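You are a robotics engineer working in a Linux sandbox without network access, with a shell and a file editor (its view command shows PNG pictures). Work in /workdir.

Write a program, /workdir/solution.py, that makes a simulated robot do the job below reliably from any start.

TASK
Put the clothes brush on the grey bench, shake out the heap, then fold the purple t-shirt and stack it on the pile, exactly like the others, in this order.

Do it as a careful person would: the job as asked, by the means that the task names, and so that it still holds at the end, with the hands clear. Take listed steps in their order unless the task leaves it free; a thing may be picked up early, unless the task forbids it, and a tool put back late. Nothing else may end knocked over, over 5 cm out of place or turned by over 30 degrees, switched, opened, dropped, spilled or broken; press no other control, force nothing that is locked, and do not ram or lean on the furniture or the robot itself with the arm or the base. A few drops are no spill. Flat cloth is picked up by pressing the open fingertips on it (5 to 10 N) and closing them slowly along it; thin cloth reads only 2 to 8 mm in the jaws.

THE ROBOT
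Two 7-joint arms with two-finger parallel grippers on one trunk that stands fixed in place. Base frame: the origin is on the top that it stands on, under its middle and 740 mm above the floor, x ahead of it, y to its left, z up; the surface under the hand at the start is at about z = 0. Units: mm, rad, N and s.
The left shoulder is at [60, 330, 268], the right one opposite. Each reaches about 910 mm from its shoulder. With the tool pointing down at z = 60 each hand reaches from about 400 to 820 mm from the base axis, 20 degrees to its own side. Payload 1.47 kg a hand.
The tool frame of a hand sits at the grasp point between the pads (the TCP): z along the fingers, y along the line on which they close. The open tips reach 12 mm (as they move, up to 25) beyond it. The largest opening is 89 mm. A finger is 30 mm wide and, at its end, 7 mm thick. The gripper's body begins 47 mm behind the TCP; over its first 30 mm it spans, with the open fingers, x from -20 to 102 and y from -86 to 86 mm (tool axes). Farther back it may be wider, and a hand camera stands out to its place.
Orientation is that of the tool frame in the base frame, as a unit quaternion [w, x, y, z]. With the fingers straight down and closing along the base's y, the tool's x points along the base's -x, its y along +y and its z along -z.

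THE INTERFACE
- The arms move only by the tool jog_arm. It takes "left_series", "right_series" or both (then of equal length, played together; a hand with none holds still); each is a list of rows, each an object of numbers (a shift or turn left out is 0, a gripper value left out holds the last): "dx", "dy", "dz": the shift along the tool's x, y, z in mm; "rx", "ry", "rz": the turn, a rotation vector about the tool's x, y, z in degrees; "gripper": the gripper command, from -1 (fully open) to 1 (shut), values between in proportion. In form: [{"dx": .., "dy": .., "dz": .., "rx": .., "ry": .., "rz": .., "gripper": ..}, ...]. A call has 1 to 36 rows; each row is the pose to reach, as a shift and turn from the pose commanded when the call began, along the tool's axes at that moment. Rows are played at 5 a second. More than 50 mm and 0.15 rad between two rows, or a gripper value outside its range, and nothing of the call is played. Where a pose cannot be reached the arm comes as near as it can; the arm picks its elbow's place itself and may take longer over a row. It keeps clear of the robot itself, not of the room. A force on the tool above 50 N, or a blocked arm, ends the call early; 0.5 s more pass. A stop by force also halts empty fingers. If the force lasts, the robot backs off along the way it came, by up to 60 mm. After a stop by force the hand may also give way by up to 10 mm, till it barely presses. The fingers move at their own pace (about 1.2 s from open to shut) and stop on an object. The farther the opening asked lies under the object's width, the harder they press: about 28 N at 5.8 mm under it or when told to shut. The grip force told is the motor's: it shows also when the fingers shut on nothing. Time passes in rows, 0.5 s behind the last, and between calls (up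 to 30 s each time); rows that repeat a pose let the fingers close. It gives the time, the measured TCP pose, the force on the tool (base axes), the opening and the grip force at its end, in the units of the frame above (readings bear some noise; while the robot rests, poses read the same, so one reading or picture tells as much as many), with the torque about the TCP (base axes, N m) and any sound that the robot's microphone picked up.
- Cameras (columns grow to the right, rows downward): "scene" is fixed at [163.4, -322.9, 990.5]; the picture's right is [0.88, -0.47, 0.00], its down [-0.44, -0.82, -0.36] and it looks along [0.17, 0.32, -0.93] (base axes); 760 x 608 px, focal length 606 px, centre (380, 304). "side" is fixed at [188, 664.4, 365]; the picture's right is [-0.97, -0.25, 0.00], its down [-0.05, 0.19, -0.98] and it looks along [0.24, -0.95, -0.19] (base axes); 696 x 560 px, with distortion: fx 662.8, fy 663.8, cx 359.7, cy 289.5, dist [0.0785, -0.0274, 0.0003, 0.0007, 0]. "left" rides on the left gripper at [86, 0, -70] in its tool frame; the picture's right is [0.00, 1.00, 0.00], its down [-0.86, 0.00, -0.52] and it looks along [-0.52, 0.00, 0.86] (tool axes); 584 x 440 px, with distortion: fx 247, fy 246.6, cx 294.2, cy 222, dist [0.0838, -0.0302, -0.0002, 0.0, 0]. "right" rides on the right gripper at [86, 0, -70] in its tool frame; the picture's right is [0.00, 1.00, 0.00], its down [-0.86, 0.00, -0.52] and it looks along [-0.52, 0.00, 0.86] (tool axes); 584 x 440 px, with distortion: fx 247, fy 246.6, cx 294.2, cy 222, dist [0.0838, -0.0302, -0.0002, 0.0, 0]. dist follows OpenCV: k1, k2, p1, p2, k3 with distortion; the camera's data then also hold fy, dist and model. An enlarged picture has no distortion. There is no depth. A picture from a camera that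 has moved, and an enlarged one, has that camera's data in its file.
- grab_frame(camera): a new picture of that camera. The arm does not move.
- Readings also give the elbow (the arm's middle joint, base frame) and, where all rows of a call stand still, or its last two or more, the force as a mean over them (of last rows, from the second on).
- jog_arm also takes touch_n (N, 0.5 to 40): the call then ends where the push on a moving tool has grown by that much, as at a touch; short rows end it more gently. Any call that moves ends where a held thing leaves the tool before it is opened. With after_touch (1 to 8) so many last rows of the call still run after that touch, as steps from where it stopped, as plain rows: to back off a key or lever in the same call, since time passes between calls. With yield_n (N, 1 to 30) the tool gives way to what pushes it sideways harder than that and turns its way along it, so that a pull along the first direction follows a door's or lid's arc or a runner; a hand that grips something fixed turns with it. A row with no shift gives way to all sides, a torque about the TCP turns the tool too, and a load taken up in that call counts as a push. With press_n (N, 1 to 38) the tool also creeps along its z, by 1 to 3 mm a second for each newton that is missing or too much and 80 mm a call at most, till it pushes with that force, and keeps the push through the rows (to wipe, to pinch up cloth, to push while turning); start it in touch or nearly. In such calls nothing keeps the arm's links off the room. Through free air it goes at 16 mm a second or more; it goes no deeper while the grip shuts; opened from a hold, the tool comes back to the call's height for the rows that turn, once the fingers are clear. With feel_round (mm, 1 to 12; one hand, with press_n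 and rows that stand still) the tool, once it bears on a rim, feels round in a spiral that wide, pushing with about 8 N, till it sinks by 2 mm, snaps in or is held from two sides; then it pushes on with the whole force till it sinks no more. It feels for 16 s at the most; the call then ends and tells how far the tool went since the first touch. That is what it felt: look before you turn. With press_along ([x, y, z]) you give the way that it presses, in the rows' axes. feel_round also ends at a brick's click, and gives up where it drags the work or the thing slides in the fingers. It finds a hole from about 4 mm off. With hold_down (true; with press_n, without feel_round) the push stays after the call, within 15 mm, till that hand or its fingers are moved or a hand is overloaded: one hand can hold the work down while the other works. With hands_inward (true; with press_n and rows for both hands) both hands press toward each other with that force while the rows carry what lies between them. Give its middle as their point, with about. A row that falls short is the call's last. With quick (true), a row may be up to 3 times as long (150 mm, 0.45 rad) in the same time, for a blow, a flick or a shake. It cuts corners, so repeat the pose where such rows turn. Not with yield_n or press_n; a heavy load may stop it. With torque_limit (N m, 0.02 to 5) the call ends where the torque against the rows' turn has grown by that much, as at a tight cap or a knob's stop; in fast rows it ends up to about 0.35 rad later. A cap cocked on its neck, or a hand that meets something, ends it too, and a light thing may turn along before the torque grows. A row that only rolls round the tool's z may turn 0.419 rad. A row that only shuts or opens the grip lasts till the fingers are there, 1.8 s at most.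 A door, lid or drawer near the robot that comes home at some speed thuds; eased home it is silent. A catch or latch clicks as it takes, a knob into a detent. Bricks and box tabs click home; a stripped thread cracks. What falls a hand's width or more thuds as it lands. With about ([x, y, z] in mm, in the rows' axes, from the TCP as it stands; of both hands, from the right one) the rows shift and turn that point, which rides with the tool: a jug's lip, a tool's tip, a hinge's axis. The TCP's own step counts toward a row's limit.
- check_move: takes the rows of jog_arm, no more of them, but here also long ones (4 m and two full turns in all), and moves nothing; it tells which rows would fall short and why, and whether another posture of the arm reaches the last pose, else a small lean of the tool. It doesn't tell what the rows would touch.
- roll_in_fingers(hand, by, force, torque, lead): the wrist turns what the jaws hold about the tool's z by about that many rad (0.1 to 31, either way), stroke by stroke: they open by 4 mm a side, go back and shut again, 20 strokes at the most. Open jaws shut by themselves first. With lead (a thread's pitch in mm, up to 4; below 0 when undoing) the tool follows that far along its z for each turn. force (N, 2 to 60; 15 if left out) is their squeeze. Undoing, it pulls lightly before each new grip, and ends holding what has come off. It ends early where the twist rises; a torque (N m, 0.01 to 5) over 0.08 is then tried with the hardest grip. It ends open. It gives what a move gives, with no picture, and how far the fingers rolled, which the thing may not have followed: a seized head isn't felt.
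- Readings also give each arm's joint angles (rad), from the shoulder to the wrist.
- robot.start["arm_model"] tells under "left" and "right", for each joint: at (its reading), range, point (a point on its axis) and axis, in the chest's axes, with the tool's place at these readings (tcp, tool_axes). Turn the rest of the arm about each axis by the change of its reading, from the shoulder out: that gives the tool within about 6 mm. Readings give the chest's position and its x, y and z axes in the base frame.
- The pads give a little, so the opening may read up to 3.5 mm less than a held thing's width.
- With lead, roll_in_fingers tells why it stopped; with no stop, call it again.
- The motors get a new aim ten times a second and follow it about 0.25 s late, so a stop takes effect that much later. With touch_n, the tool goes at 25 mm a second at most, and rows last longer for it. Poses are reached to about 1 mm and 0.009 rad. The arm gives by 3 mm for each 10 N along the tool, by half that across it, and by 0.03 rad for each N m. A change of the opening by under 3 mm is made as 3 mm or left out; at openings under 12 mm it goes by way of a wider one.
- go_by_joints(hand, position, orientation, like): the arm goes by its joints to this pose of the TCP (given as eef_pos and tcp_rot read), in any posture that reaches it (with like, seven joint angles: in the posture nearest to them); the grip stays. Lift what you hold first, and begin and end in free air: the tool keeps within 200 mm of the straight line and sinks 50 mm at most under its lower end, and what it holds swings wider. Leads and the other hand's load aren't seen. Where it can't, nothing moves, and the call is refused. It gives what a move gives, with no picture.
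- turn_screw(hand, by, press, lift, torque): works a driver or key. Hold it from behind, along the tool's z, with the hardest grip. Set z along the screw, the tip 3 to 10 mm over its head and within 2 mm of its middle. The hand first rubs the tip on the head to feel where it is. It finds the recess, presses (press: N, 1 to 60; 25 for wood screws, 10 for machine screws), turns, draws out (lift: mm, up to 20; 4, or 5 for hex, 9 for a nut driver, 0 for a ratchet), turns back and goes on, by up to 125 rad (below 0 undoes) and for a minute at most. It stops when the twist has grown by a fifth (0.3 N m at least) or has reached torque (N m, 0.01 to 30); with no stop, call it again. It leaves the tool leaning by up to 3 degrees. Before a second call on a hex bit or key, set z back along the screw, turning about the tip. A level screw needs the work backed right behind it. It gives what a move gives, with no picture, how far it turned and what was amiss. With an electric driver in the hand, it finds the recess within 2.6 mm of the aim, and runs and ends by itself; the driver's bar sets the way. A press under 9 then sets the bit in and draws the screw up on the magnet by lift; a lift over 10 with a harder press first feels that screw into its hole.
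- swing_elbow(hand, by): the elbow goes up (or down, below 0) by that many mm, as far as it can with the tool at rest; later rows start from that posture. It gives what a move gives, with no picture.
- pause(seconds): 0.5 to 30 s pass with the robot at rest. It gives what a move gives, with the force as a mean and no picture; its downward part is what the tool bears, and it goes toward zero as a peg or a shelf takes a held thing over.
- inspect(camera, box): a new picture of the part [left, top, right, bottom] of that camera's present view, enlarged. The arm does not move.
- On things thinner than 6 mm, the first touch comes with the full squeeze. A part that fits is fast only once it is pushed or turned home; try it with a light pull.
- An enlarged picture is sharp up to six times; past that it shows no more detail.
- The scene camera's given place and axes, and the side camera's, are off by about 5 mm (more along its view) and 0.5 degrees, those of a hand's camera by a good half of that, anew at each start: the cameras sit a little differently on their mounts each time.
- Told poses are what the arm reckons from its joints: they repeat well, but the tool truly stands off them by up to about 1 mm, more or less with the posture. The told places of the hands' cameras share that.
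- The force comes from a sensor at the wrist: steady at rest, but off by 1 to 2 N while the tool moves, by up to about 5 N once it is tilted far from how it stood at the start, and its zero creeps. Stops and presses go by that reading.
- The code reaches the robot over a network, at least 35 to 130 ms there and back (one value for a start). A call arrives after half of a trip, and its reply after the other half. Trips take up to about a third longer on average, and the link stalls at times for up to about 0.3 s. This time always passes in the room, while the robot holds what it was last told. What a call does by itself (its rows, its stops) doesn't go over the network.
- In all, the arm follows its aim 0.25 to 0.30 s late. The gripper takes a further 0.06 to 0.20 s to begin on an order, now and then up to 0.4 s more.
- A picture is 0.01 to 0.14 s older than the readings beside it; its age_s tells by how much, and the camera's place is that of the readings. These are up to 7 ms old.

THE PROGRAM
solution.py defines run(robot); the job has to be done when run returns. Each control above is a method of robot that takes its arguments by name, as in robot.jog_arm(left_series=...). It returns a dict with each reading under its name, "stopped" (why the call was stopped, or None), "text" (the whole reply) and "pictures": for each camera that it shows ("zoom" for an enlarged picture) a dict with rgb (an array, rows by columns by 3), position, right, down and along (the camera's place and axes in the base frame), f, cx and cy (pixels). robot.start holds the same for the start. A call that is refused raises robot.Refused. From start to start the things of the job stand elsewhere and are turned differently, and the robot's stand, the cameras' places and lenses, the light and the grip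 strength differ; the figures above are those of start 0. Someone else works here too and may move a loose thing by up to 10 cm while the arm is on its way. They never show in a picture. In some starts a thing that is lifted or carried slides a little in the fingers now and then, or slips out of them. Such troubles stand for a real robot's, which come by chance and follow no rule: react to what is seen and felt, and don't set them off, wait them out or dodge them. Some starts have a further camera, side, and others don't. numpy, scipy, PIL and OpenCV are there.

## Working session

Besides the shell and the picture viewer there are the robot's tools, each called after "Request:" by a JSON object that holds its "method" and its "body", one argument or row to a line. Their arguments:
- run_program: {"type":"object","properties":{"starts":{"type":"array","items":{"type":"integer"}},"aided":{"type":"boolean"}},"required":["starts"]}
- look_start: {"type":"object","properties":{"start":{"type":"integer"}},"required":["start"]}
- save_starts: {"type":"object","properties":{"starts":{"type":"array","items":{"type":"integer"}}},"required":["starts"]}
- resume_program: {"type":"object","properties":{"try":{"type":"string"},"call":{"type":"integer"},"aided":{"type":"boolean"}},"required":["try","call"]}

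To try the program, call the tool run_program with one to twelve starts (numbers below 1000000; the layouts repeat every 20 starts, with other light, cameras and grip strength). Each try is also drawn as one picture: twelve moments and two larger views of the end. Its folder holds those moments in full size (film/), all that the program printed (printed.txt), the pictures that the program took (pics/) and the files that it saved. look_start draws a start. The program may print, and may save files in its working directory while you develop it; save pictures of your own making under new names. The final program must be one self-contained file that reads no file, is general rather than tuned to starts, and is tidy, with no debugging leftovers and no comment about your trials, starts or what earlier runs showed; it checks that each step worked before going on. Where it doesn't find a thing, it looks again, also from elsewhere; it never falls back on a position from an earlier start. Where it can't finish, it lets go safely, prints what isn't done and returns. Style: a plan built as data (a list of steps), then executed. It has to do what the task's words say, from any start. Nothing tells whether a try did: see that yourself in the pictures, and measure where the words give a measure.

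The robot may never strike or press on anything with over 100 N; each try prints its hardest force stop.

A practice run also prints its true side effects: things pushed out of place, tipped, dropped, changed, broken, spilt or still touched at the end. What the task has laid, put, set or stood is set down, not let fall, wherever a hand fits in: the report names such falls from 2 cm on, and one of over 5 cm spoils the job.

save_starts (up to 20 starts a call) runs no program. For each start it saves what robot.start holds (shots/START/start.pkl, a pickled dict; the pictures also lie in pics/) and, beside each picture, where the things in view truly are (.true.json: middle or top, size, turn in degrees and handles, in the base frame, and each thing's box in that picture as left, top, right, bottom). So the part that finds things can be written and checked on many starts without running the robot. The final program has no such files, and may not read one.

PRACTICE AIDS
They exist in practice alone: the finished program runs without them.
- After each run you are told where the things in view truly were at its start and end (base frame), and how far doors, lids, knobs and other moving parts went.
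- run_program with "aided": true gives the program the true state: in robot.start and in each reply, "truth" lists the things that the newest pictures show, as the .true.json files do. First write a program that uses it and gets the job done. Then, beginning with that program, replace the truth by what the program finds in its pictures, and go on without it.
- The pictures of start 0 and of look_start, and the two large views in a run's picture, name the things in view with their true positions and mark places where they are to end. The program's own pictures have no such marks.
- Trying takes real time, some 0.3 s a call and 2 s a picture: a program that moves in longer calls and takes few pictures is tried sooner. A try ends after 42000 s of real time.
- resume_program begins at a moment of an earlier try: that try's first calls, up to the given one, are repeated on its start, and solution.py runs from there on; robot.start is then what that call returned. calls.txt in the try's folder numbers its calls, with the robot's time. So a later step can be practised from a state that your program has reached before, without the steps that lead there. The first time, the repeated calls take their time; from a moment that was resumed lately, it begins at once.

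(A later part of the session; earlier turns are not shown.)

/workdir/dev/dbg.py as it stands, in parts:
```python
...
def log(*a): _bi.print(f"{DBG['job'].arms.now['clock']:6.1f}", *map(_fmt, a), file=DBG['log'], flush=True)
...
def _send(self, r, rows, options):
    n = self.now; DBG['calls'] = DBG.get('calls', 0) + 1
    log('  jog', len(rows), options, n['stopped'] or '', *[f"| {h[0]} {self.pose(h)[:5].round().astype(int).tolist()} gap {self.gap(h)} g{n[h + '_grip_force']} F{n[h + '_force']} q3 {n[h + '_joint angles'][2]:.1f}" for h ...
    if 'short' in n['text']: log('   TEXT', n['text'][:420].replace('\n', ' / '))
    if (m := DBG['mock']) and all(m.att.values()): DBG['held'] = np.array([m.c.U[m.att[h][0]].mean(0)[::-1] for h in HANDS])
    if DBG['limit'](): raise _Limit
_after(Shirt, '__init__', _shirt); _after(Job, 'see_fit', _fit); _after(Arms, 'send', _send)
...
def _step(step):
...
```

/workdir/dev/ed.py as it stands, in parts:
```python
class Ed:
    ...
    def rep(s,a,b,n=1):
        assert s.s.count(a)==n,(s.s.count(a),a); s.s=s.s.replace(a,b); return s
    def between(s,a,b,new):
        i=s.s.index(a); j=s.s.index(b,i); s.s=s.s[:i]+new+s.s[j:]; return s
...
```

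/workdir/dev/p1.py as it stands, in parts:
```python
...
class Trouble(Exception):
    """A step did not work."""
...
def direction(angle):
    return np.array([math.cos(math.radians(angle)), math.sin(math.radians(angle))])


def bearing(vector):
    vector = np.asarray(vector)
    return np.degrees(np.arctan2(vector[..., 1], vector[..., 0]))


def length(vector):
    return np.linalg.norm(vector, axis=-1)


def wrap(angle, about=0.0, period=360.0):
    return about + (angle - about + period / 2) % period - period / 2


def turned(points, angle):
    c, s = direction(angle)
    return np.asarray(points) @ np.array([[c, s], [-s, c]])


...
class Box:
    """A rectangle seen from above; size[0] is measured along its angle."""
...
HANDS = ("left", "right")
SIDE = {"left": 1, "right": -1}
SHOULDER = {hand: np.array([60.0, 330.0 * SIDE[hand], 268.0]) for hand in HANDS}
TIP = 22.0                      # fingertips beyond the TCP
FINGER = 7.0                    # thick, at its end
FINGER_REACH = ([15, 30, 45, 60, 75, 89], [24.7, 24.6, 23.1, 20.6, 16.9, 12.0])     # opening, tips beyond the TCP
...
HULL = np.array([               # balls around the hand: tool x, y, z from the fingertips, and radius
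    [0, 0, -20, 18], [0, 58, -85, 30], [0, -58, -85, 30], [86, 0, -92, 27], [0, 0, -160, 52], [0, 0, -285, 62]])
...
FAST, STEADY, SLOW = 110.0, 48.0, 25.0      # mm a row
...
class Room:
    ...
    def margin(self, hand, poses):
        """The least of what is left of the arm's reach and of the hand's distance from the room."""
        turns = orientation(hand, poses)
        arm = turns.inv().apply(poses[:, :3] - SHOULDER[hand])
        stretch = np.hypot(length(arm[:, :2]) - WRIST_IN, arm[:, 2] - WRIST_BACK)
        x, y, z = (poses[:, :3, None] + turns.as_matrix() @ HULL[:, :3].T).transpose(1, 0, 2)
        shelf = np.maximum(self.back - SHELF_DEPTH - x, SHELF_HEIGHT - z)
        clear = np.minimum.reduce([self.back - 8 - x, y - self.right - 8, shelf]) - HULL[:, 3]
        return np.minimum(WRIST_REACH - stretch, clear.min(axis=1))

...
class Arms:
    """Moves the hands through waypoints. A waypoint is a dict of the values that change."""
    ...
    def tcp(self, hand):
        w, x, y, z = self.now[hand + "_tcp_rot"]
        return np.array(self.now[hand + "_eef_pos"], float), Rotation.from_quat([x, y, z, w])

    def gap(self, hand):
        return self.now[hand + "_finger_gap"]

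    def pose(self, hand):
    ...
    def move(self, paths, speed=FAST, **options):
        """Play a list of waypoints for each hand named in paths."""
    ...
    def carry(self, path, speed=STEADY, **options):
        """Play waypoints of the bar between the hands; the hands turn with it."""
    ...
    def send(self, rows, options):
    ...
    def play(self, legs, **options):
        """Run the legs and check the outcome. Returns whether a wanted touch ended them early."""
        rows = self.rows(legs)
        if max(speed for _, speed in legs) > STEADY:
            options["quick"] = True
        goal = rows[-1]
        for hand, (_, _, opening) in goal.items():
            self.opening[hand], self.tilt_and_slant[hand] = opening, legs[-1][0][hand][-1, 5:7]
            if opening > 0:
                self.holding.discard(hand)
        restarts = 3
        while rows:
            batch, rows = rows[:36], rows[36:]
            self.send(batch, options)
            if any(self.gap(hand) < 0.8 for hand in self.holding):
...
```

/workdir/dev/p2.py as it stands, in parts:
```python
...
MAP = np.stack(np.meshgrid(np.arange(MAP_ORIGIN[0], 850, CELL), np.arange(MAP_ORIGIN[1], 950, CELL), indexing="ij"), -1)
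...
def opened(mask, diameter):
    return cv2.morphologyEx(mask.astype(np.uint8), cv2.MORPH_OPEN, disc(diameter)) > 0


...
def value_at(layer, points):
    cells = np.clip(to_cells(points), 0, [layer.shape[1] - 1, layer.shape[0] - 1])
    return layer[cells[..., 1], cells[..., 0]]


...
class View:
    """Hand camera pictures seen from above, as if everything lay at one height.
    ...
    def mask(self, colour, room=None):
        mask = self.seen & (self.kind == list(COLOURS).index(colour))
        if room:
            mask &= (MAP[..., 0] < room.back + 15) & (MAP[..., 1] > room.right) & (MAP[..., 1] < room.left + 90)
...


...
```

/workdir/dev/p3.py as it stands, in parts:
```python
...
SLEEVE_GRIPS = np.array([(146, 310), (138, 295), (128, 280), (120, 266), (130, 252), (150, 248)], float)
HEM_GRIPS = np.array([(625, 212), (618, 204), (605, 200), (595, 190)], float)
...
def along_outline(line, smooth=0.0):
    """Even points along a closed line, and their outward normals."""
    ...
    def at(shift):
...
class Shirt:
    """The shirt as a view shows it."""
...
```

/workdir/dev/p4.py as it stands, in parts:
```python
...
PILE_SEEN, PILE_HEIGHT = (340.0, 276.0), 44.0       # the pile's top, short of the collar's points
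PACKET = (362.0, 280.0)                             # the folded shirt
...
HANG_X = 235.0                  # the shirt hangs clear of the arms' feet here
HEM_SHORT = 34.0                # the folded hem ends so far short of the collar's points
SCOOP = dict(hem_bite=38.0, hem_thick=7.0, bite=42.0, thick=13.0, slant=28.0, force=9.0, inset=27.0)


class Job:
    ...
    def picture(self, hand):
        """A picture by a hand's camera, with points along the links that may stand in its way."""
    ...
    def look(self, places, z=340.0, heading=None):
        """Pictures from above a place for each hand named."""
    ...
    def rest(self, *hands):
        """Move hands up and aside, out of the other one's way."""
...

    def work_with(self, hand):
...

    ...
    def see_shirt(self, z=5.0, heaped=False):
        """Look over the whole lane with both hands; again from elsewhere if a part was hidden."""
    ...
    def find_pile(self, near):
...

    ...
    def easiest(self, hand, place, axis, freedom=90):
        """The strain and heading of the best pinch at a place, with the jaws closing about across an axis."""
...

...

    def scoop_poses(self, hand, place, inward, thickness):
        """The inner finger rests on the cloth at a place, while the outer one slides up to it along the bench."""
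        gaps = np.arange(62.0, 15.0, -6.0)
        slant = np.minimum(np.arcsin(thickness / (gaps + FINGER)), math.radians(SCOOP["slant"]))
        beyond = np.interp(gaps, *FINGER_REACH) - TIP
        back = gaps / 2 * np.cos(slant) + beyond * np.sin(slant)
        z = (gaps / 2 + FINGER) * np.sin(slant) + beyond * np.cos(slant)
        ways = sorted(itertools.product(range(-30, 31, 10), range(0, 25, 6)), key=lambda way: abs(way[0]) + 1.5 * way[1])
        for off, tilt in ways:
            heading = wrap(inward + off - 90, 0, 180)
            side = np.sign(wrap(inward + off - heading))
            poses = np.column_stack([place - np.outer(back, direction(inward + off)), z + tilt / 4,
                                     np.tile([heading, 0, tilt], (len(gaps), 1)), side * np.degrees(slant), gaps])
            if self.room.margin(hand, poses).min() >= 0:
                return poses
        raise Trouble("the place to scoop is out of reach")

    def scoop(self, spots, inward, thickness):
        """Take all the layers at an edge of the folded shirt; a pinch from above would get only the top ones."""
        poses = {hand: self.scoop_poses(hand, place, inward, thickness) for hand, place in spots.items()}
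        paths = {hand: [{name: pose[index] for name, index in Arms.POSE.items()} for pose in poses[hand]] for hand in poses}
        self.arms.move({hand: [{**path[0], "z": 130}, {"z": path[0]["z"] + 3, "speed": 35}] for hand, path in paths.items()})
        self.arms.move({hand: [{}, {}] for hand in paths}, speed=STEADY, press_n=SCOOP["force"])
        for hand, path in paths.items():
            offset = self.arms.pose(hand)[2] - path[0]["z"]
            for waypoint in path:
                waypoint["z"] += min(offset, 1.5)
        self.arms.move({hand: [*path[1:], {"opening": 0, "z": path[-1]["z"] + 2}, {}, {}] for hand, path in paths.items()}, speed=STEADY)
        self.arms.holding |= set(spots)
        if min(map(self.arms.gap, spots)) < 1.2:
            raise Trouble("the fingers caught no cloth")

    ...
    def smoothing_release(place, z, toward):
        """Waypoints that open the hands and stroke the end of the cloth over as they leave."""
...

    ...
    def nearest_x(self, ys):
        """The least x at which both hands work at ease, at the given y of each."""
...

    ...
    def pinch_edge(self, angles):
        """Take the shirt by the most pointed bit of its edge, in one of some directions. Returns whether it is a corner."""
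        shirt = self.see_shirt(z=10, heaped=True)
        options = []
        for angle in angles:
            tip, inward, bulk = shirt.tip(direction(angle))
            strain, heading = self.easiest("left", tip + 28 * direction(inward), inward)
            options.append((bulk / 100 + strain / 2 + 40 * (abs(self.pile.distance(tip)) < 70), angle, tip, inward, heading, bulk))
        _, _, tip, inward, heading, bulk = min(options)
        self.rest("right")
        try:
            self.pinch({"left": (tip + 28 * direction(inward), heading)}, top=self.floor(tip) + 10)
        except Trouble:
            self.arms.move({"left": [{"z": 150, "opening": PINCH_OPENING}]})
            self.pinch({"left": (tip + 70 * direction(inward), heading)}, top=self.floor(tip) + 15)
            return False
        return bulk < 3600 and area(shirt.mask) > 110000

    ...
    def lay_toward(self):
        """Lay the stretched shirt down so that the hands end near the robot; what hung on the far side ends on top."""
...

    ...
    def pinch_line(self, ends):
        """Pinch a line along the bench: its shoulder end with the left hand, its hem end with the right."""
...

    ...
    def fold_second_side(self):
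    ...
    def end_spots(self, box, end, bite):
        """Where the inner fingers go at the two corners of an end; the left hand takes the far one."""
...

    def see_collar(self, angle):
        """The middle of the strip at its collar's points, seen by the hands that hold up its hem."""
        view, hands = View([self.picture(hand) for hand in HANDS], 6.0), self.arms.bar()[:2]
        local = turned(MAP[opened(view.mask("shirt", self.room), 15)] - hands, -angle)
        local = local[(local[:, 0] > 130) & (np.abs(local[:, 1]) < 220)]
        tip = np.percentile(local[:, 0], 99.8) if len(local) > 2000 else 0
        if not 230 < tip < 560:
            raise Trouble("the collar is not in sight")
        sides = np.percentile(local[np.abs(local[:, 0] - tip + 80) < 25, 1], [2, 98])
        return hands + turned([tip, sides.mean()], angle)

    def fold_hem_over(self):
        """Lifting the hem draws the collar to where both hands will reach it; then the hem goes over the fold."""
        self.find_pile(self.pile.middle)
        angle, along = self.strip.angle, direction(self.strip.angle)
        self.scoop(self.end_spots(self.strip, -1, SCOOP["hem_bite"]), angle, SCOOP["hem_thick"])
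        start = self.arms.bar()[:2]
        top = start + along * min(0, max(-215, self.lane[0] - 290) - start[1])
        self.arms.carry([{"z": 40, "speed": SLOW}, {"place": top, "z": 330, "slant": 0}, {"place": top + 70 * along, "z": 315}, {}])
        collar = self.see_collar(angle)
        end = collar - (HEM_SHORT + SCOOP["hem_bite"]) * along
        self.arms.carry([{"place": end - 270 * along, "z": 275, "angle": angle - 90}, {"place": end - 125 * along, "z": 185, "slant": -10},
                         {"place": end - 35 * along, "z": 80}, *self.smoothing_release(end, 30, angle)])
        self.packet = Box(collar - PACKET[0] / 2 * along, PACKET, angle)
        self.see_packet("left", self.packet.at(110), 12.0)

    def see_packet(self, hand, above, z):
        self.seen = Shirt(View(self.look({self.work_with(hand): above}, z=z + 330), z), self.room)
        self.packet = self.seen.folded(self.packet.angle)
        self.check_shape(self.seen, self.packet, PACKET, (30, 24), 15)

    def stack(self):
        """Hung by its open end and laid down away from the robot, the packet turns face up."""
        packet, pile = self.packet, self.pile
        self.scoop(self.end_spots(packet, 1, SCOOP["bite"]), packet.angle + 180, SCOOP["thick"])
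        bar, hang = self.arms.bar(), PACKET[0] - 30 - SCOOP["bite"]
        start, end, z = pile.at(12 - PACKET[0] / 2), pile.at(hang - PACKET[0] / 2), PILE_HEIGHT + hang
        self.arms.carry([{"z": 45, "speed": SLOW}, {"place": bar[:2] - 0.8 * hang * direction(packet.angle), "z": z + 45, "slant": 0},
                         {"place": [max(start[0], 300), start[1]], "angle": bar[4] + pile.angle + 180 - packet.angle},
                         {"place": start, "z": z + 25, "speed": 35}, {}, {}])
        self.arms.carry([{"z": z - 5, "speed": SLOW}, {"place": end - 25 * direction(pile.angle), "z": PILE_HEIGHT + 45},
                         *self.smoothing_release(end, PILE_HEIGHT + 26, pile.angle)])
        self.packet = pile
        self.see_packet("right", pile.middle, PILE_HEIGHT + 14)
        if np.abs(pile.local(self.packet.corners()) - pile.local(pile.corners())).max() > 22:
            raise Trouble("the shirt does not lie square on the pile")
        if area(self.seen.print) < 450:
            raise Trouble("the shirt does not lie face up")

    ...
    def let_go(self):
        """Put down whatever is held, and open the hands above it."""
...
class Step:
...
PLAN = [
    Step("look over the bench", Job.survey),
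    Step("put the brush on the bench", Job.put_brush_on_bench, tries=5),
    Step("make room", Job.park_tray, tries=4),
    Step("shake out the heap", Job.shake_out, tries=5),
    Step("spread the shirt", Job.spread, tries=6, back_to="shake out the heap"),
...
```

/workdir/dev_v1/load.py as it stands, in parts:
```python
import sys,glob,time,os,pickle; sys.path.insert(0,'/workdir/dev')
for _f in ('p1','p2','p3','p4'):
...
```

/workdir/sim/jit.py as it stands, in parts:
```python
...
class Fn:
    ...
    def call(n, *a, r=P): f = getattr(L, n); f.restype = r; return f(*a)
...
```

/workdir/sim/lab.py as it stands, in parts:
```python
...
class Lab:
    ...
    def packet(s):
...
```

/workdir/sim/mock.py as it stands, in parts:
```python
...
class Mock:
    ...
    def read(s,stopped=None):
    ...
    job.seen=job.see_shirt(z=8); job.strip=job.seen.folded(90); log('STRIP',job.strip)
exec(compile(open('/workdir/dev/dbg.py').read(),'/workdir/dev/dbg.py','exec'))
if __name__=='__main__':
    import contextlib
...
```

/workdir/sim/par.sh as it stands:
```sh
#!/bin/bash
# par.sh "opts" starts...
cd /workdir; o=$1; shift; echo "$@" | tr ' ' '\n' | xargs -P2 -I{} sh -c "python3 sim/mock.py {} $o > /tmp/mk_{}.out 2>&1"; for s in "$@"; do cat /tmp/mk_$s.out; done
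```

```bash
cd /workdir && grep -l "811.9" runs/010*/log.txt; grep -h -B8 -A6 " 811.9 !!" runs/010*/log.txt | cut -c1-260; grep -l " 301.4 !!" runs/010*/log.txt;  grep -h -B12 -A12 " 301.4 !!" runs/010*/log.txt | cut -c1-260
```

```text
runs/010_start8/log.txt
 797.2   jog 36 {quick: True}  | l [327, 418, 401, -5, 0] gap 0.0 g22.8 F[-0.2, -0.5, -0.1]
 797.2 !!!!! shake out the heap Trouble('what was held slipped out of the fingers')
 799.0   jog 6 {}  | l [328, 418, 130, -5, 0] gap 0.0 g23.0 F[0.3, -0.3, -0.4]
 804.2   jog 23 {touch_n: 4}  | l [329, 418, 20, -5, 0] gap 0.0 g23.0 F[0.5, -0.7, 0.1]
 807.3   jog 11 {}  | l [329, 417, 221, -5, 0] gap 59.5 g0.1 F[0.0, -0.2, -0.5]
 807.3 ===== shake out the heap real 151 min
 809.8   jog 8 {quick: True}  | l [465, 503, 340, 0, 22] gap 89.0 g0.0 F[0.0, -0.3, -0.8] | r [455, 134, 342, 0, 22] gap 89.0 g0.0 F[-1.0, -0.9, 0.6]
 811.9   jog 4 {quick: True}  | l [465, 502, 339, 0, 0] gap 89.0 g0.1 F[-0.2, -0.3, -0.4] | r [455, 133, 341, 0, 14] gap 89.0 g0.0 F[-0.5, -0.7, 0.3]
 811.9 !!!!! shake out the heap Trouble('a hand did not get to its place')
runs/010_start8/log.txt
 284.4   jog 7 {quick: True}  | l [297, 379, 189, 1, -2] gap 59.5 g0.0 F[-0.1, 0.1, -0.4] | r [374, 215, 160, 12, 5] gap 60.2 g0.1 F[-0.1, 0.1, 0.0]
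 284.4 !!!!! fold the hem under Trouble('a hand did not get to its place')
 284.4 ===== shake out the heap real 55 min
 286.6   jog 4 {quick: True}  | l [464, 502, 341, 0, 22] gap 89.0 g0.1 F[-0.3, -0.4, -0.5] | r [453, 134, 342, 0, 22] gap 89.0 g0.1 F[-0.1, -0.3, 0.2]
 289.9   jog 4 {quick: True}  | l [329, 582, 340, 0, 22] gap 89.0 g0.0 F[0.5, -0.6, 0.0] | r [323, 66, 340, 0, 22] gap 89.0 g0.0 F[-0.4, -0.1, 0.1]
 289.9 SHOT 12 see_shirt
 292.9   jog 8 {quick: True}  | r [301, -544, 310, -42, 0] gap 89.0 g0.1 F[0.1, 0.2, -0.4]
 292.9 > pinch ({left: ([458.8, -14.3], -40.6)}) {top: 10}
 295.4   jog 9 {quick: True}  | l [458, -14, 14, -40, 0] gap 59.5 g0.4 F[0.1, -0.5, -0.4]
 300.4   jog 7 {press_n: 6}  | l [458, -15, 7, -41, 0] gap 6.7 g18.5 F[-0.7, -0.9, 6.5]
 300.4 > shake_and_trail (840, 300) 
 301.4   jog 36 {quick: True}  | l [448, -8, 31, -41, 0] gap 6.7 g16.9 F[0.4, -0.3, -0.5]
 301.4 !!!!! shake out the heap Refused('row 1 steps farther than a row can; nothing moved')
 302.2   jog 1 {}  | l [448, -8, 31, -41, 0] gap 6.7 g17.6 F[0.4, -0.2, -0.4]
 303.1   jog 3 {touch_n: 4}  | l [448, -8, 31, -41, 0] gap 6.7 g17.4 F[0.5, -0.5, -0.3]
 305.8   jog 10 {}  | l [448, -8, 221, -41, 0] gap 59.5 g0.1 F[0.0, -0.5, -0.4]
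 305.8 ===== shake out the heap real 59 min
 308.2   jog 8 {quick: True}  | l [466, 501, 342, 0, 22] gap 89.0 g0.2 F[-0.1, -0.7, -0.4] | r [452, 136, 338, 0, 22] gap 89.0 g0.1 F[0.0, 0.0, 0.2]
 311.5   jog 4 {quick: True}  | l [330, 581, 339, 0, 22] gap 89.0 g0.0 F[0.3, -0.5, -0.3] | r [323, 65, 341, 0, 22] gap 89.0 g0.1 F[-0.2, -0.6, 0.0]
 311.5 SHOT 13 see_shirt
 314.6   jog 8 {quick: True}  | r [299, -545, 310, -42, 0] gap 89.0 g0.0 F[-0.1, -0.1, 0.2]
 314.6 > pinch ({left: ([449.4, -8.5], -42.8)}) {top: 10}
 318.5   jog 9 {quick: True}  | l [448, -9, 14, -43, 0] gap 59.5 g0.1 F[-0.1, -0.8, 0.0]
 322.9   jog 7 {press_n: 6}  | l [450, -10, 6, -43, 0] gap 8.0 g28.5 F[-0.5, -0.2, 7.0]
 322.9 > shake_and_trail (840, 300) 
```

```bash
cd /workdir && cat > /tmp/ed1.py <<'EOF'
import sys; sys.path.insert(0,'/workdir/dev')
from ed import Ed
with Ed('/workdir/dev/p4.py') as e:
    e.rep('''HEM_SHORT = 34.0                # the folded hem ends so far short of the collar's points
SCOOP = dict(hem_bite=38.0, hem_thick=7.0, bite=42.0, thick=13.0, slant=28.0, force=9.0, inset=27.0)
''','''COLLAR_Y = 295.0                # the right hand still reaches the collar here
SCOOP = dict(hem_bite=38.0, hem_thick=7.0, bite=52.0, thick=14.0, slant=28.0, force=6.0, inset=33.0, short=48.0, arc=145.0, end_slant=18.0, early=15.0)
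''')
    e.between('''    def scoop_poses(self''','''    def scoop(self''','''    def scoop_poses(self, hand, place, inward, bite, thickness):
        """The inner finger rests on the cloth at a place, while the outer one slides up to it along the bench."""
        gaps = np.arange(min(bite + 20, 86), 15.0, -6.0)
        slant = np.minimum(np.arcsin(thickness / (gaps + FINGER)), math.radians(SCOOP["slant"]))
        beyond = np.interp(gaps, *FINGER_REACH) - TIP
        back = gaps / 2 * np.cos(slant) + beyond * np.sin(slant)
        z = (gaps / 2 + FINGER) * np.sin(slant) + beyond * np.cos(slant)
        ways = sorted(itertools.product(range(-30, 31, 10), range(0, 37, 6)), key=lambda way: abs(way[0]) + way[1])
        for off, tilt in ways:
            heading = wrap(inward + off - 90, 0, 180)
            side = np.sign(wrap(inward + off - heading))
            poses = np.column_stack([place - np.outer(back, direction(inward + off)), z + tilt / 4,
                                     np.tile([heading, 0, tilt], (len(gaps), 1)), side * np.degrees(slant), gaps])
            if self.room.margin(hand, poses).min() >= 0:
                return poses
        raise Trouble("the place to scoop is out of reach")

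''')
    e.rep('''    def scoop(self, spots, inward, thickness):
        """Take all the layers at an edge of the folded shirt; a pinch from above would get only the top ones."""
        poses = {hand: self.scoop_poses(hand, place, inward, thickness) for hand, place in spots.items()}
''','''    def scoop(self, box, end, bite, thickness):
        """Take all the layers at an end of the folded shirt; a pinch from above would get only the top ones."""
        spots, inward = self.end_spots(box, end, bite), box.angle + 90 + 90 * end
        poses = {hand: self.scoop_poses(hand, place, inward, bite, thickness) for hand, place in spots.items()}
''')
    e.between('''    def see_collar(self''','''    def see_packet(''','''    def see_collar(self, angle):
        """The middle of the strip at its collar's points, seen by the hands that hold up its hem; or None."""
        view, hands = View([self.picture(hand) for hand in HANDS], 6.0), self.arms.bar()[:2]
        local = turned(MAP[opened(view.mask("shirt", self.room), 15)] - hands, -angle)
        local = local[(local[:, 0] > 60) & (np.abs(local[:, 1]) < 220)]
        if len(local) < 1500:
            return None
        tip = np.percentile(local[:, 0], 99.7)
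        sides = np.percentile(local[np.abs(local[:, 0] - tip + 70) < 20, 1], [2, 98])
        beyond = hands + turned([[tip + 12, sides.mean() + across] for across in (-70, 70)], angle)
        return hands + turned([tip, sides.mean()], angle) if value_at(view.seen, beyond).any() else None

    def fold_hem_over(self):
        """The strip is drawn along till both hands will reach its collar; then its hem goes over in a low arc."""
        self.find_pile(self.pile.middle)
        strip, z = self.strip, SCOOP["arc"]
        self.scoop(strip, -1, SCOOP["hem_bite"], SCOOP["hem_thick"])
        start, collar = self.arms.bar()[:2], strip.at(strip.size[0] / 2)
        pull = max(collar[1] - COLLAR_Y, 50)
        turn = np.array([max(start[0], 325 + 0.1 * pull), start[1] + 50 - pull])
        angle = bearing(collar - turn)
        collar, along = collar - pull * direction(angle), direction(angle)
        self.arms.carry([{"z": 40, "speed": SLOW}, {"place": (3 * start + turn) / 4, "z": 85, "slant": 0},
                         {"place": turn, "z": z, "angle": angle - 90}])
        for before in (260, 200, 150):
            self.arms.carry([{"place": collar - before * along}, {}])
            if (seen := self.see_collar(angle)) is not None:
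                break
        else:
            raise Trouble("the collar is not in sight")
        end = seen - (SCOOP["short"] + SCOOP["hem_bite"]) * along
        self.arms.carry([{"place": end - 90 * along, "z": z - 25, "slant": -10}, {"place": end - 30 * along, "z": 70},
                         *self.smoothing_release(end, 30, angle)])
        self.packet = Box(seen - PACKET[0] / 2 * along, PACKET, angle)
        self.see_packet("left", self.packet.at(110), 12.0)

''')
    e.between('''        self.scoop(self.end_spots(packet, 1''','''        self.packet = pile
''','''        self.scoop(packet, 1, SCOOP["bite"], SCOOP["thick"])
        bar = self.arms.bar()
        hang = packet.local(bar[:2])[0] + packet.size[0] / 2
        ahead, z = direction(pile.angle), PILE_HEIGHT + hang
        end = pile.at(hang - packet.size[0] / 2)
        start = end - (hang - 14 + SCOOP["early"]) * ahead
        self.arms.carry([{"z": 45, "speed": SLOW}, {"place": bar[:2] - 0.8 * hang * direction(packet.angle), "z": z + 45, "slant": 0},
                         {"place": [max(start[0], 300), start[1]], "angle": bar[4] + pile.angle + 180 - packet.angle, "slant": 25},
                         {"place": start, "z": z + 25, "speed": 35}, {}, {}])
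        self.arms.carry([{"z": z - 22, "speed": SLOW}, {"place": end - 35 * ahead, "z": PILE_HEIGHT + 48, "slant": SCOOP["end_slant"]},
                         *self.smoothing_release(end, PILE_HEIGHT + 26, pile.angle)])
''')
EOF
cat dev/ed.py; python3 /tmp/ed1.py && cat dev/load.py && time sim/par.sh "lim=130 pair=4 fine=20" 0 3 4 7
```

```text
class Ed:
    def __init__(s,f): s.f=f; s.s=open(f).read()
    def rep(s,a,b,n=1):
        assert s.s.count(a)==n,(s.s.count(a),a); s.s=s.s.replace(a,b); return s
    def between(s,a,b,new):
        i=s.s.index(a); j=s.s.index(b,i); s.s=s.s[:i]+new+s.s[j:]; return s
    def __enter__(s): return s
    def __exit__(s,t,*a):
        if not t: open(s.f,'w').write(s.s)
import sys,glob,time,os,pickle; sys.path.insert(0,'/workdir/dev')
for _f in ('p1','p2','p3','p4'):
    if os.path.exists(f'/workdir/dev/{_f}.py'): exec(compile(open(f'/workdir/dev/{_f}.py').read(),f'/workdir/dev/{_f}.py','exec'))
import geo
def rgb(v):
    c=np.exp(np.dstack([v.light+v.tint[...,1],v.light,v.light+v.tint[...,0]]))*140*v.seen[...,None]
    return np.clip(c,0,255).astype('u1')
def up(im): return np.ascontiguousarray(im[::-1,::-1])
def line(im,pts,col,close=True): cv2.polylines(im,[to_cells(pts)],close,col,1)
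def sheet(ims,cols,scale=1,out='/tmp/m.png'):
    ims=list(ims)+[np.zeros_like(ims[0])]*(-len(ims)%cols)
    m=np.vstack([np.hstack(ims[i:i+cols]) for i in range(0,len(ims),cols)]); cv2.imwrite(out,cv2.resize(m,None,fx=scale,fy=scale,interpolation=cv2.INTER_AREA))
0 ['653.2, 271.5', '342.9, 288.7', '312.5, 330.4'] FAIL edges [42, -36, -11, 23] neck [84.0, -5.0] z 1..88 tray 988 awake 32s t 129 pics 15 25s {'hands': (-7, 113, 'stack the shirt on the pile')}
    could not stack the shirt on the pile: the shirt does not lie square on the pile
    not done: stack the shirt on the pile, put the tray back, clear the hands
3 ['664.6, 266.8', '347.0, 294.6', '304.7, 299.1'] FAIL edges [31, -41, -26, -11] neck [58.0, -9.0] z 1..91 tray 978 awake 28s t 129 pics 17 23s {'shelf right': (-3, 117, 'stack the shirt on the pile')}
    could not stack the shirt on the pile: the shirt does not lie square on the pile
    not done: stack the shirt on the pile, put the tray back, clear the hands
4 ['661.7, 266.5', '338.2, 298.6', '319.4, 324.7'] FAIL edges [55, -15, 8, 43] neck [123.0, 10.0] z 1..87 tray 166 awake 31s t 119 pics 17 23s {'pile left': (-2, 76, 'fold the hem over'), 'base right': (-60, 99, 'stack the shirt on the pile')}
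    could not stack the shirt on the pile: the shirt does not lie square on the pile
    not done: stack the shirt on the pile, put the tray back, clear the hands
7 ['658.6, 265.6', '332.4, 290.5', '288.1, 306.9'] FAIL edges [44, -15, -23, 17] neck [113.0, 4.0] z 37..86 tray 969 awake 34s t 128 pics 15 23s {'base right': (-3, 70, 'make room'), 'shelf right': (-13, 115, 'stack the shirt on the pile')}
    could not stack the shirt on the pile: the shirt does not lie square on the pile
    not done: stack the shirt on the pile, put the tray back, clear the hands
real	0m49.397s
user	1m34.179s
sys	0m1.498s
```

```bash
cd /workdir && cat sim/film3.py; python3 - <<'EOF'
import pickle
f=pickle.load(open('/tmp/mk/3/film3.pkl','rb')); print(len(f), f[0].shape)
EOF
grep -v "jog" /tmp/mk/3/log.txt | tail -22 | cut -c1-220; python3 sim/film3.py 3 8 80 3
```

```text
import sys,pickle,cv2,numpy as np
f=pickle.load(open(f'/tmp/mk/{sys.argv[1]}/film3.pkl','rb')); print(len(f)); a=[int(x) for x in sys.argv[2:]]; f=f[slice(*a)] if a else f; f=f[:24]; c=3
f+=[f[0]*0]*(-len(f)%c); cv2.imwrite('/tmp/m.png',np.vstack([np.hstack(f[i:i+c]) for i in range(0,len(f),c)]))
71 (180, 660, 3)
  37.3 > carry_tray (Box([344.8, 331.6], (310.0, 230.0), -12.0), Box([10.0, -590.0], (310.0, 230.0), -90.0)) 
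  39.5 > grasp (right, [321.7, 223.0], -12.0, 16.0, 45, (0.8, 8)) 
  67.0 > find (tray, right, [10.0, -590.0], (310.0, 230.0), ((94.0, method), (50.0, function))) 
  68.7 < find (Box([10.0, -585.0], (310.0, 230.0), -90.0), 50.0)
  73.7 STRIP Box([318.6, 203.9], (664.6, 266.8), 89.5)
  73.7 ===== fold the hem over real 0 min
  76.0 > find (pile, right, [351.3, -421.7], (340.0, 276.0), ((44.0, function))) 
  77.8 < find (Box([343.1, -422.2], (341.3, 277.1), 5.0), 44.0)
  77.8 > scoop (Box([318.6, 203.9], (664.6, 266.8), 89.5), -1, 38.0, 7.0) 
  77.8 > end_spots (Box([318.6, 203.9], (664.6, 266.8), 89.5), -1, 38.0) 
  77.8 < end_spots {left: [414.4, -89.6], right: [217.5, -89.6]}
  91.7 > see_collar (91.9) 
  91.7 < see_collar [315.3, 287.8]
 100.6 > check_shape (Shirt, Box([327.1, 119.3], (347.0, 294.6), 93.6), (362.0, 280.0), (30, 24), 15) 
 100.6 ===== stack the shirt on the pile real 0 min
 100.6 > scoop (Box([327.1, 119.3], (347.0, 294.6), 93.6), 1, 52.0, 14.0) 
 100.6 > end_spots (Box([327.1, 119.3], (347.0, 294.6), 93.6), 1, 52.0) 
 100.6 < end_spots {left: [422.6, 230.9], right: [219.4, 208.4]}
 129.1 > check_shape (Shirt, Box([359.1, -433.6], (304.7, 299.1), 9.5), (362.0, 280.0), (30, 24), 15) 
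 129.1 LENIENT the folded shirt measures 305 by 299 mm
 129.1 > check_shape (Shirt, Box([359.1, -433.6], (304.7, 299.1), 9.5), (362.0, 280.0), (90, 90), 90) 
 129.1 !!!!! stack the shirt on the pile Trouble('the shirt does not lie square on the pile')
71
```

View /tmp/m.png

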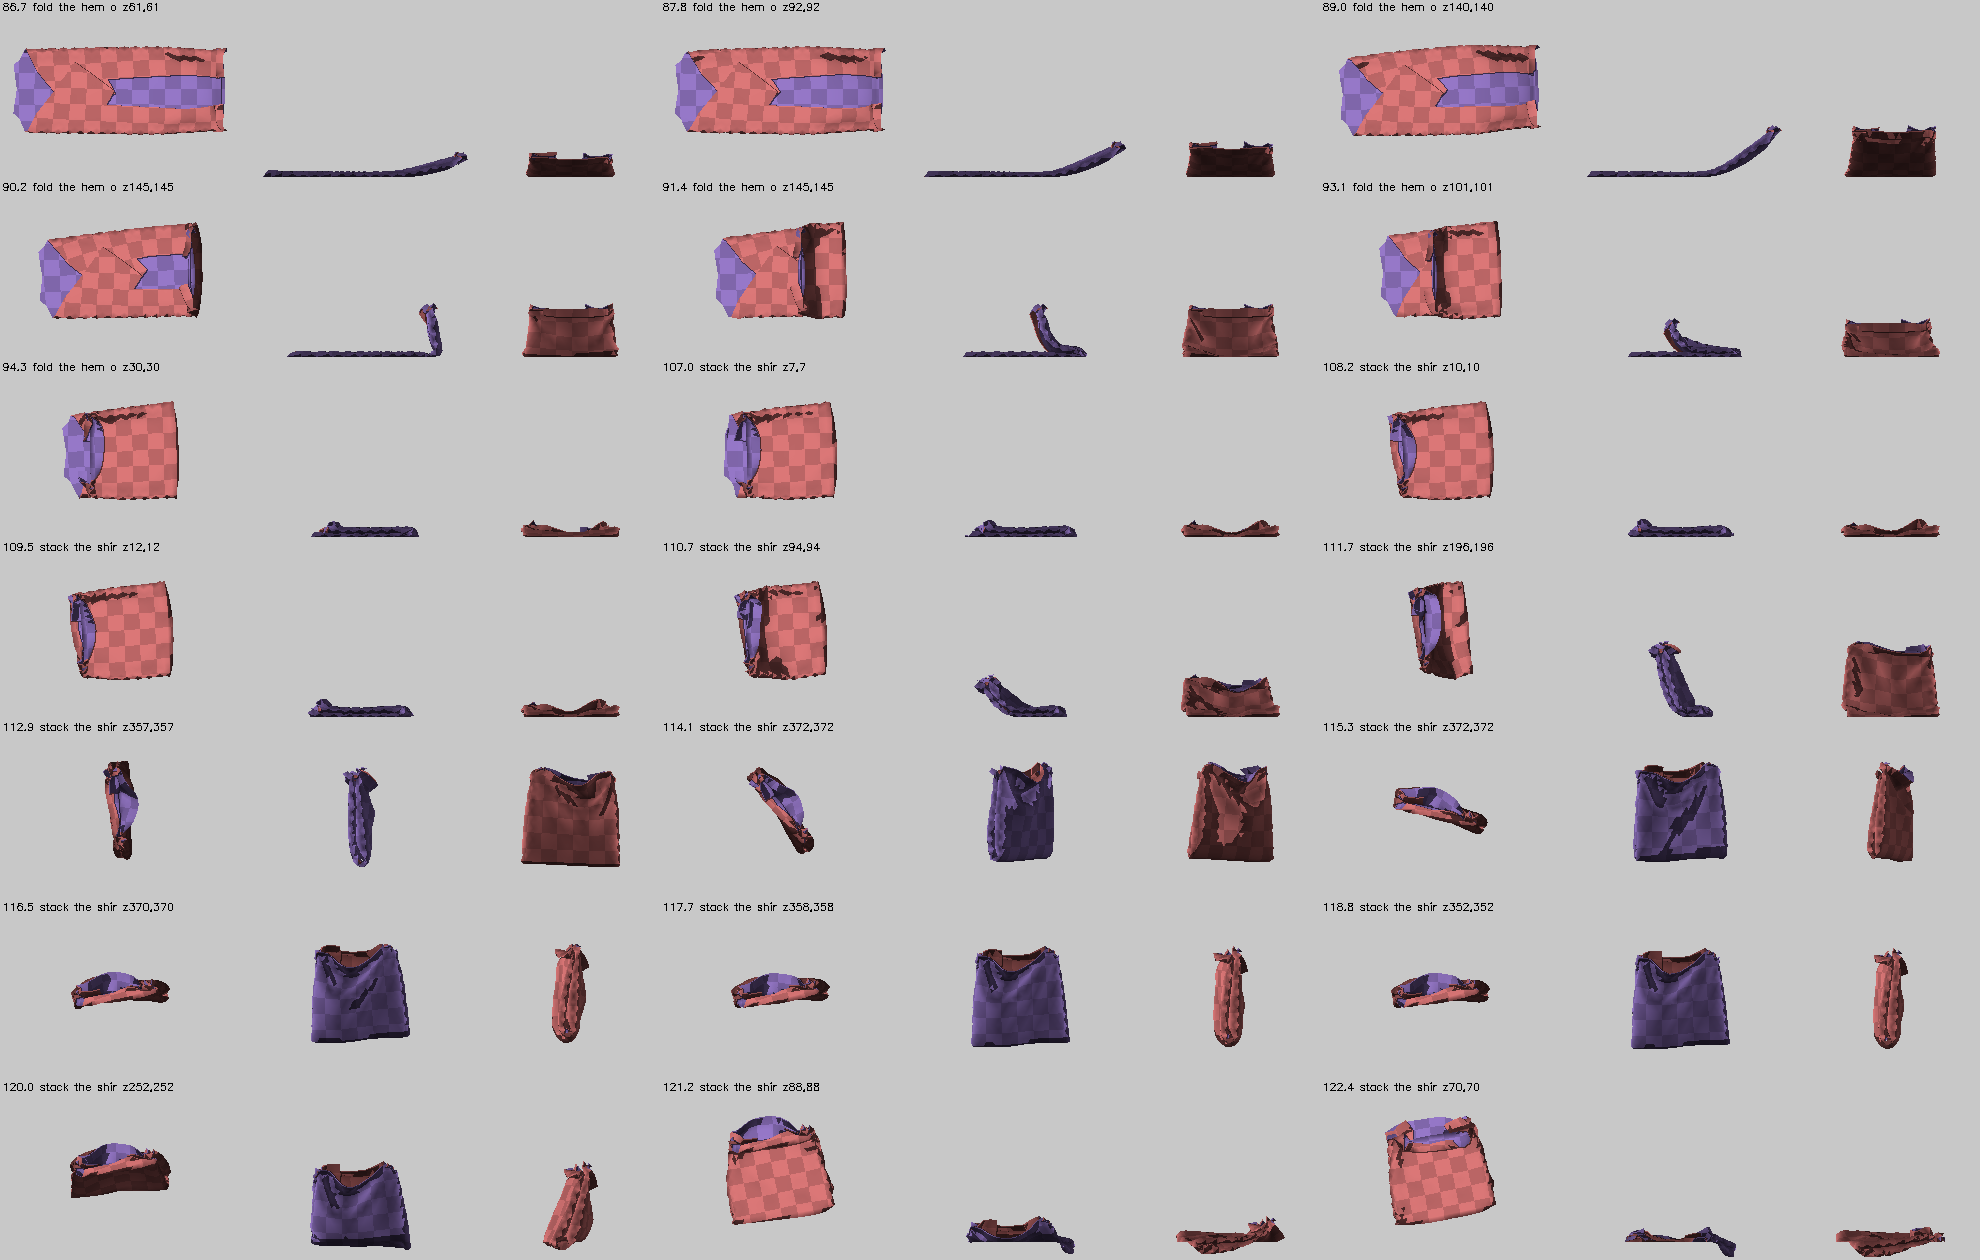

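```bash
cd /workdir && cat > /tmp/ed1.py <<'EOF'
import sys; sys.path.insert(0,'/workdir/dev')
from ed import Ed
with Ed('/workdir/dev/p1.py') as e:
    e.rep('''        clear = np.minimum.reduce([self.back - 8 - x, y - self.right - 8, shelf]) - HULL[:, 3]
''','''        other_foot = np.sqrt((x - SHOULDER[hand][0]) ** 2 + (y + SHOULDER[hand][1]) ** 2 + np.maximum(z - FOOT_HEIGHT, 0) ** 2)
        clear = np.minimum.reduce([self.back - 8 - x, y - self.right - 8, shelf, other_foot - FOOT_RADIUS]) - HULL[:, 3]
''')
    e.rep('''TIP = 22.0 ''','''FOOT_RADIUS, FOOT_HEIGHT = 72.0, 330.0
TIP = 22.0 ''')
    e.rep("hand and of", "hand and of", 0) if 0 else None
    e.between('''        goal = rows[-1]
''','''        return False''','''        for hand, (_, _, opening) in rows[-1].items():
            self.opening[hand], self.tilt_and_slant[hand] = opening, legs[-1][0][hand][-1, 5:7]
            if opening > 0:
                self.holding.discard(hand)
        for _ in range(len(rows) // 35 + 7):
            self.send(rows[:36], options)
            why = self.now["stopped"]
            if any(self.gap(hand) < 0.8 for hand in self.holding):
                raise Trouble("what was held slipped out of the fingers")
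            if why and "left the tool" not in why:
                if "touch_n" in options:
                    return True
                raise Trouble(f"the arm was stopped: {why}")
            rows = [] if "press_n" in options else self.left_over(rows, bool(why))
            if not rows:
                return False
        raise Trouble("a hand does not get to its place")

    def left_over(self, rows, stopped):
        """The rows still to be played after a call. If one fell short, those after it are shifted by as much."""
        offsets = np.array([[self.tcp(hand)[0] - row[hand][0] for hand in row] for row in rows[:36]])
        away = length(offsets).max(axis=1)
        if away[-1] < 8 and not stopped:
            return rows[35:] if len(rows) > 36 else []
        index = int(np.argmin(away))
        if stopped:
            return rows[index:]
        index = max(index, min(1, len(away) - 1))
        if away[index] > 60:
            raise Trouble("a hand does not get to its place")
        return [{hand: (position + offset, turn, opening) for (hand, (position, turn, opening)), offset in zip(row.items(), offsets[index])}
                for row in rows[index:]]
XXX''')
    e.rep("XXX        return False","")
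with Ed('/workdir/dev/dbg.py') as e:
    e.rep('''    if 'short' in n['text']: log('   TEXT', n['text'][:420].replace('\\n', ' / '))
''','''    if 'short' in n['text'] or ('press_n' not in options and not n['stopped'] and any(length(self.tcp(h)[0] - rows[-1][h][0]) > 5 for h in rows[-1])):
        log('   TEXT', [self.tcp(h)[0] - rows[-1][h][0] for h in rows[-1]], {k: v for k, v in n.items() if not k.startswith(('left_', 'right_', 'chest', 'pict', 'text', 'truth'))}, n['text'][:520].replace('\\n', ' / '), *[n[h + '_joint angles'].__repr__() for h in HANDS])
''')
EOF
python3 /tmp/ed1.py; tail -45 dev/p1.py; cat > dev/e7.py <<'EOF'

import types
_gap = Arms.gap
def _outline(box):
    line = np.array([box.at(*p) for p in ([box.size[0]/2 - 30, box.size[1]/2], [box.size[0]/2, 72], [box.size[0]/2, -72], [box.size[0]/2 - 30, -box.size[1]/2], [-box.size[0]/2, -box.size[1]/2], [-box.size[0]/2, box.size[1]/2])])
    return types.SimpleNamespace(edge=along_outline(line)[0], print=np.zeros((500, 2)) + 1)
def discard(job):
    job.pinch_edge(range(-180, 180, 15))
    job.arms.move({'left': [dict(place=[300, min(job.room.left, 500)], z=800, heading=0), dict(place=[60, max(min(job.room.left + 260, 960), 640)], z=700, heading=90), {}, dict(opening=89), {}, {}]})
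    Arms.gap = lambda self, hand: max(_gap(self, hand), 3)
    job.rest(*HANDS)
    Job.see_shirt = lambda self, z=5, heaped=False: self.look({hand: np.array([self.room.back - 220, self.hem_y + 335]) + [0, SIDE[hand] * 190] for hand in HANDS}, heading=0) and _outline(self.strip)
    Job.check_shape = lambda *a: None
    x0 = job.nearest_x([job.hem_y + 600, job.hem_y + 25]); log('x0', x0, 'hem_y', job.hem_y)
    job.strip = Box(np.array([x0 - 20 + 138, job.hem_y + 333]), (665, 275), 90.0)
def first(job):
    job.see_shirt(); x = job.strip.middle[0] + 150
    job.pinch_line(np.array([[x, job.hem_y + 600], [x, job.hem_y + 25]]))
    job.arms.carry([{"z": 100}, {"place": [HANG_X + 40, job.hem_y + 320], "z": 580, "angle": 90, "width": 570}, {}], speed=80)
    job.lay_toward(); job.see_shirt()
def second(job):
    x = job.strip.middle[0]; grips = np.array([job.side_spot(h, p) for h, p in zip(HANDS, (SLEEVE_GRIPS, HEM_GRIPS))])
    job.second_fold = lambda: (grips, grips[:, 0] - x - 138, np.array([1.0, 0]))
    Shirt.folded = None
    try: job.fold_second_side()
    except AttributeError: pass
def _side_spot(job, hand, points):
    for d, o in points:
        p = np.array([job.strip.middle[0] + o, job.hem_y + 652 - d])
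        if job.easiest(hand, p, 90, 45)[0] < 25: return p
Job.side_spot = _side_spot
def hem(job):
    job.seen = _outline(job.strip)
    def collar(angle):
        [job.picture(h) for h in HANDS]; return job.arms.bar()[:2] + 260 * direction(angle)
    job.see_collar = collar
    def packet(hand, above, z):
        job.look({job.work_with(hand): above}, z=z + 330); job.seen = _outline(job.packet); job.seen.print = np.ones((500, 2))
    job.see_packet = packet
    job.fold_hem_over()
def stack(job):
    job.stack()
def extra(job):
    A = job.arms; job.rest(*HANDS); A.move({'left': [dict(place=[300, 330], z=60, heading=90, opening=10)]})
    A.move({'left': [dict(place=[200, 330], z=14, speed=SLOW), {}, dict(opening=40), {}, dict(z=100)]}, speed=STEADY)
    job.rest(*HANDS)
    poses = job.scoop_poses('left', np.array([420., 330.]), -90, 52, 14); path = [{name: pose[index] for name, index in Arms.POSE.items()} for pose in poses]
    A.move({'left': [{**path[0], 'z': 130}, {'z': path[0]['z'] + 3, 'speed': 35}]}); A.move({'left': [{}, {}]}, speed=STEADY, press_n=6)
    off = A.pose('left')[2] - path[0]['z']; log('offset', off, 'pose', A.pose('left'))
    for k in range(1, len(path), 2):
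        A.move({'left': [{**w, 'z': w['z'] + min(off, 1.5)} for w in path[k:k + 2]]}, speed=STEADY); log('   want', path[min(k + 1, len(path) - 1)], A.pose('left'))
    A.move({'left': [dict(z=200)]})
def _soft(f):
    def g(job):
        try: f(job)
        except (Trouble, job.robot.Refused) as t: log('!!!!! DRY', f.__name__, repr(t)); job.let_go(); job.rest(*HANDS)
    return g
_new = [Step(f.__name__, _soft(f)) for f in (discard, first, second, hem, stack, extra)]
for _s in _new: _step(_s)
PLAN[3:9] = _new
Arms.carry = _carry
_shot = lambda job, tag: None
EOF
cat dev/mk.sh; bash dev/mk.sh p1.py p2.py p3.py p4.py dbg.py e7.py; python3 -c "import ast;ast.parse(open('solution.py').read())"
```

```text
            series[hand + "_series"] = [
                dict(zip(("dx", "dy", "dz", "rx", "ry", "rz", "gripper"),
                         map(float, [*turn.inv().apply(position - origin), *(turn.inv() * goal).as_rotvec(degrees=True),
                                     1 - 2 * opening / WIDE_OPEN])))
                for position, goal, opening in (row[hand] for row in rows)]
        self.now = self.robot.jog_arm(**series, **options)

    def play(self, legs, **options):
        """Run the legs and check the outcome. Returns whether a wanted touch ended them early."""
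        rows = self.rows(legs)
        if max(speed for _, speed in legs) > STEADY:
            options["quick"] = True
        for hand, (_, _, opening) in rows[-1].items():
            self.opening[hand], self.tilt_and_slant[hand] = opening, legs[-1][0][hand][-1, 5:7]
            if opening > 0:
                self.holding.discard(hand)
        for _ in range(len(rows) // 35 + 7):
            self.send(rows[:36], options)
            why = self.now["stopped"]
            if any(self.gap(hand) < 0.8 for hand in self.holding):
                raise Trouble("what was held slipped out of the fingers")
            if why and "left the tool" not in why:
                if "touch_n" in options:
                    return True
                raise Trouble(f"the arm was stopped: {why}")
            rows = [] if "press_n" in options else self.left_over(rows, bool(why))
            if not rows:
                return False
        raise Trouble("a hand does not get to its place")

    def left_over(self, rows, stopped):
        """The rows still to be played after a call. If one fell short, those after it are shifted by as much."""
        offsets = np.array([[self.tcp(hand)[0] - row[hand][0] for hand in row] for row in rows[:36]])
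        away = length(offsets).max(axis=1)
        if away[-1] < 8 and not stopped:
            return rows[35:] if len(rows) > 36 else []
        index = int(np.argmin(away))
        if stopped:
            return rows[index:]
        index = max(index, min(1, len(away) - 1))
        if away[index] > 60:
            raise Trouble("a hand does not get to its place")
        return [{hand: (position + offset, turn, opening) for (hand, (position, turn, opening)), offset in zip(row.items(), offsets[index])}
                for row in rows[index:]]

#!/bin/bash
cd /workdir/dev; cat "$@" > ../solution.py; python3 -m py_compile ../solution.py
```

```bash
cd /workdir && python3 - <<'EOF'
s=open('sim/mock.py').read()
if 'EXTRA' not in s:
    s=s.replace("if __name__=='__main__':","if os.environ.get('EXTRA'): exec(compile(open(os.environ['EXTRA']).read(),os.environ['EXTRA'],'exec'))\nif __name__=='__main__':")
    open('sim/mock.py','w').write(s)
EOF
time EXTRA=/workdir/dev/e7.py sim/par.sh "lim=40" 4 7; grep '!!!' /tmp/mk/[47]/log.txt
```

```text
4 [] FAIL edges [-1070, 3183, -1059, 3209] neck [-1068.0, 3197.0] z -116310..-116075 tray 166 awake 42s t 114 pics 16 39s {}
    limit
7 [] FAIL edges [-555, 51, -648, 146] neck [-710.0, 26.0] z -102504..-102146 tray 969 awake 36s t 116 pics 16 34s {'base right': (-3, 70, 'discard'), 'cloth on tray': (-5, 101, 'first')}
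    Traceback (most recent call last):
      File "/workdir/sim/mock.py", line 228, in <module>
        try: run(m)
             ~~~^^^
      File "/workdir/dev/dbg.py", line 109, in run
        try: _run(robot)
             ~~~~^^^^^^^
      File "/workdir/dev/p4.py", line 619, in run
        step.action(job)
        ~~~~~~~~~~~^^^^^
      File "/workdir/dev/dbg.py", line 74, in new
        try: return old(job)
                    ~~~^^^^^
      File "/workdir/dev/e7.py", line 55, in g
        try: f(job)
             ~^^^^^
      File "/workdir/dev/e7.py", line 22, in second
        x = job.strip.middle[0]; grips = np.array([job.side_spot(h, p) for h, p in zip(HANDS, (SLEEVE_GRIPS, HEM_GRIPS))])
                                         ~~~~~~~~^^^^^^^^^^^^^^^^^^^^^^^^^^^^^^^^^^^^^^^^^^^^^^^^^^^^^^^^^^^^^^^^^^^^^^^^^
    ValueError: setting an array element with a sequence. The requested array has an inhomogeneous shape after 1 dimensions. The detected shape was (2,) + inhomogeneous part.
    
/tmp/mk/7/log.txt: 115.9 !!!!! second ValueError('setting an array element with a sequence. The requested array has an inhomogeneous shape after 1 dimensions. The detected shape was (2,) + inhomogeneous part.')
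real	0m40.052s
user	1m13.455s
sys	0m0.584s
```

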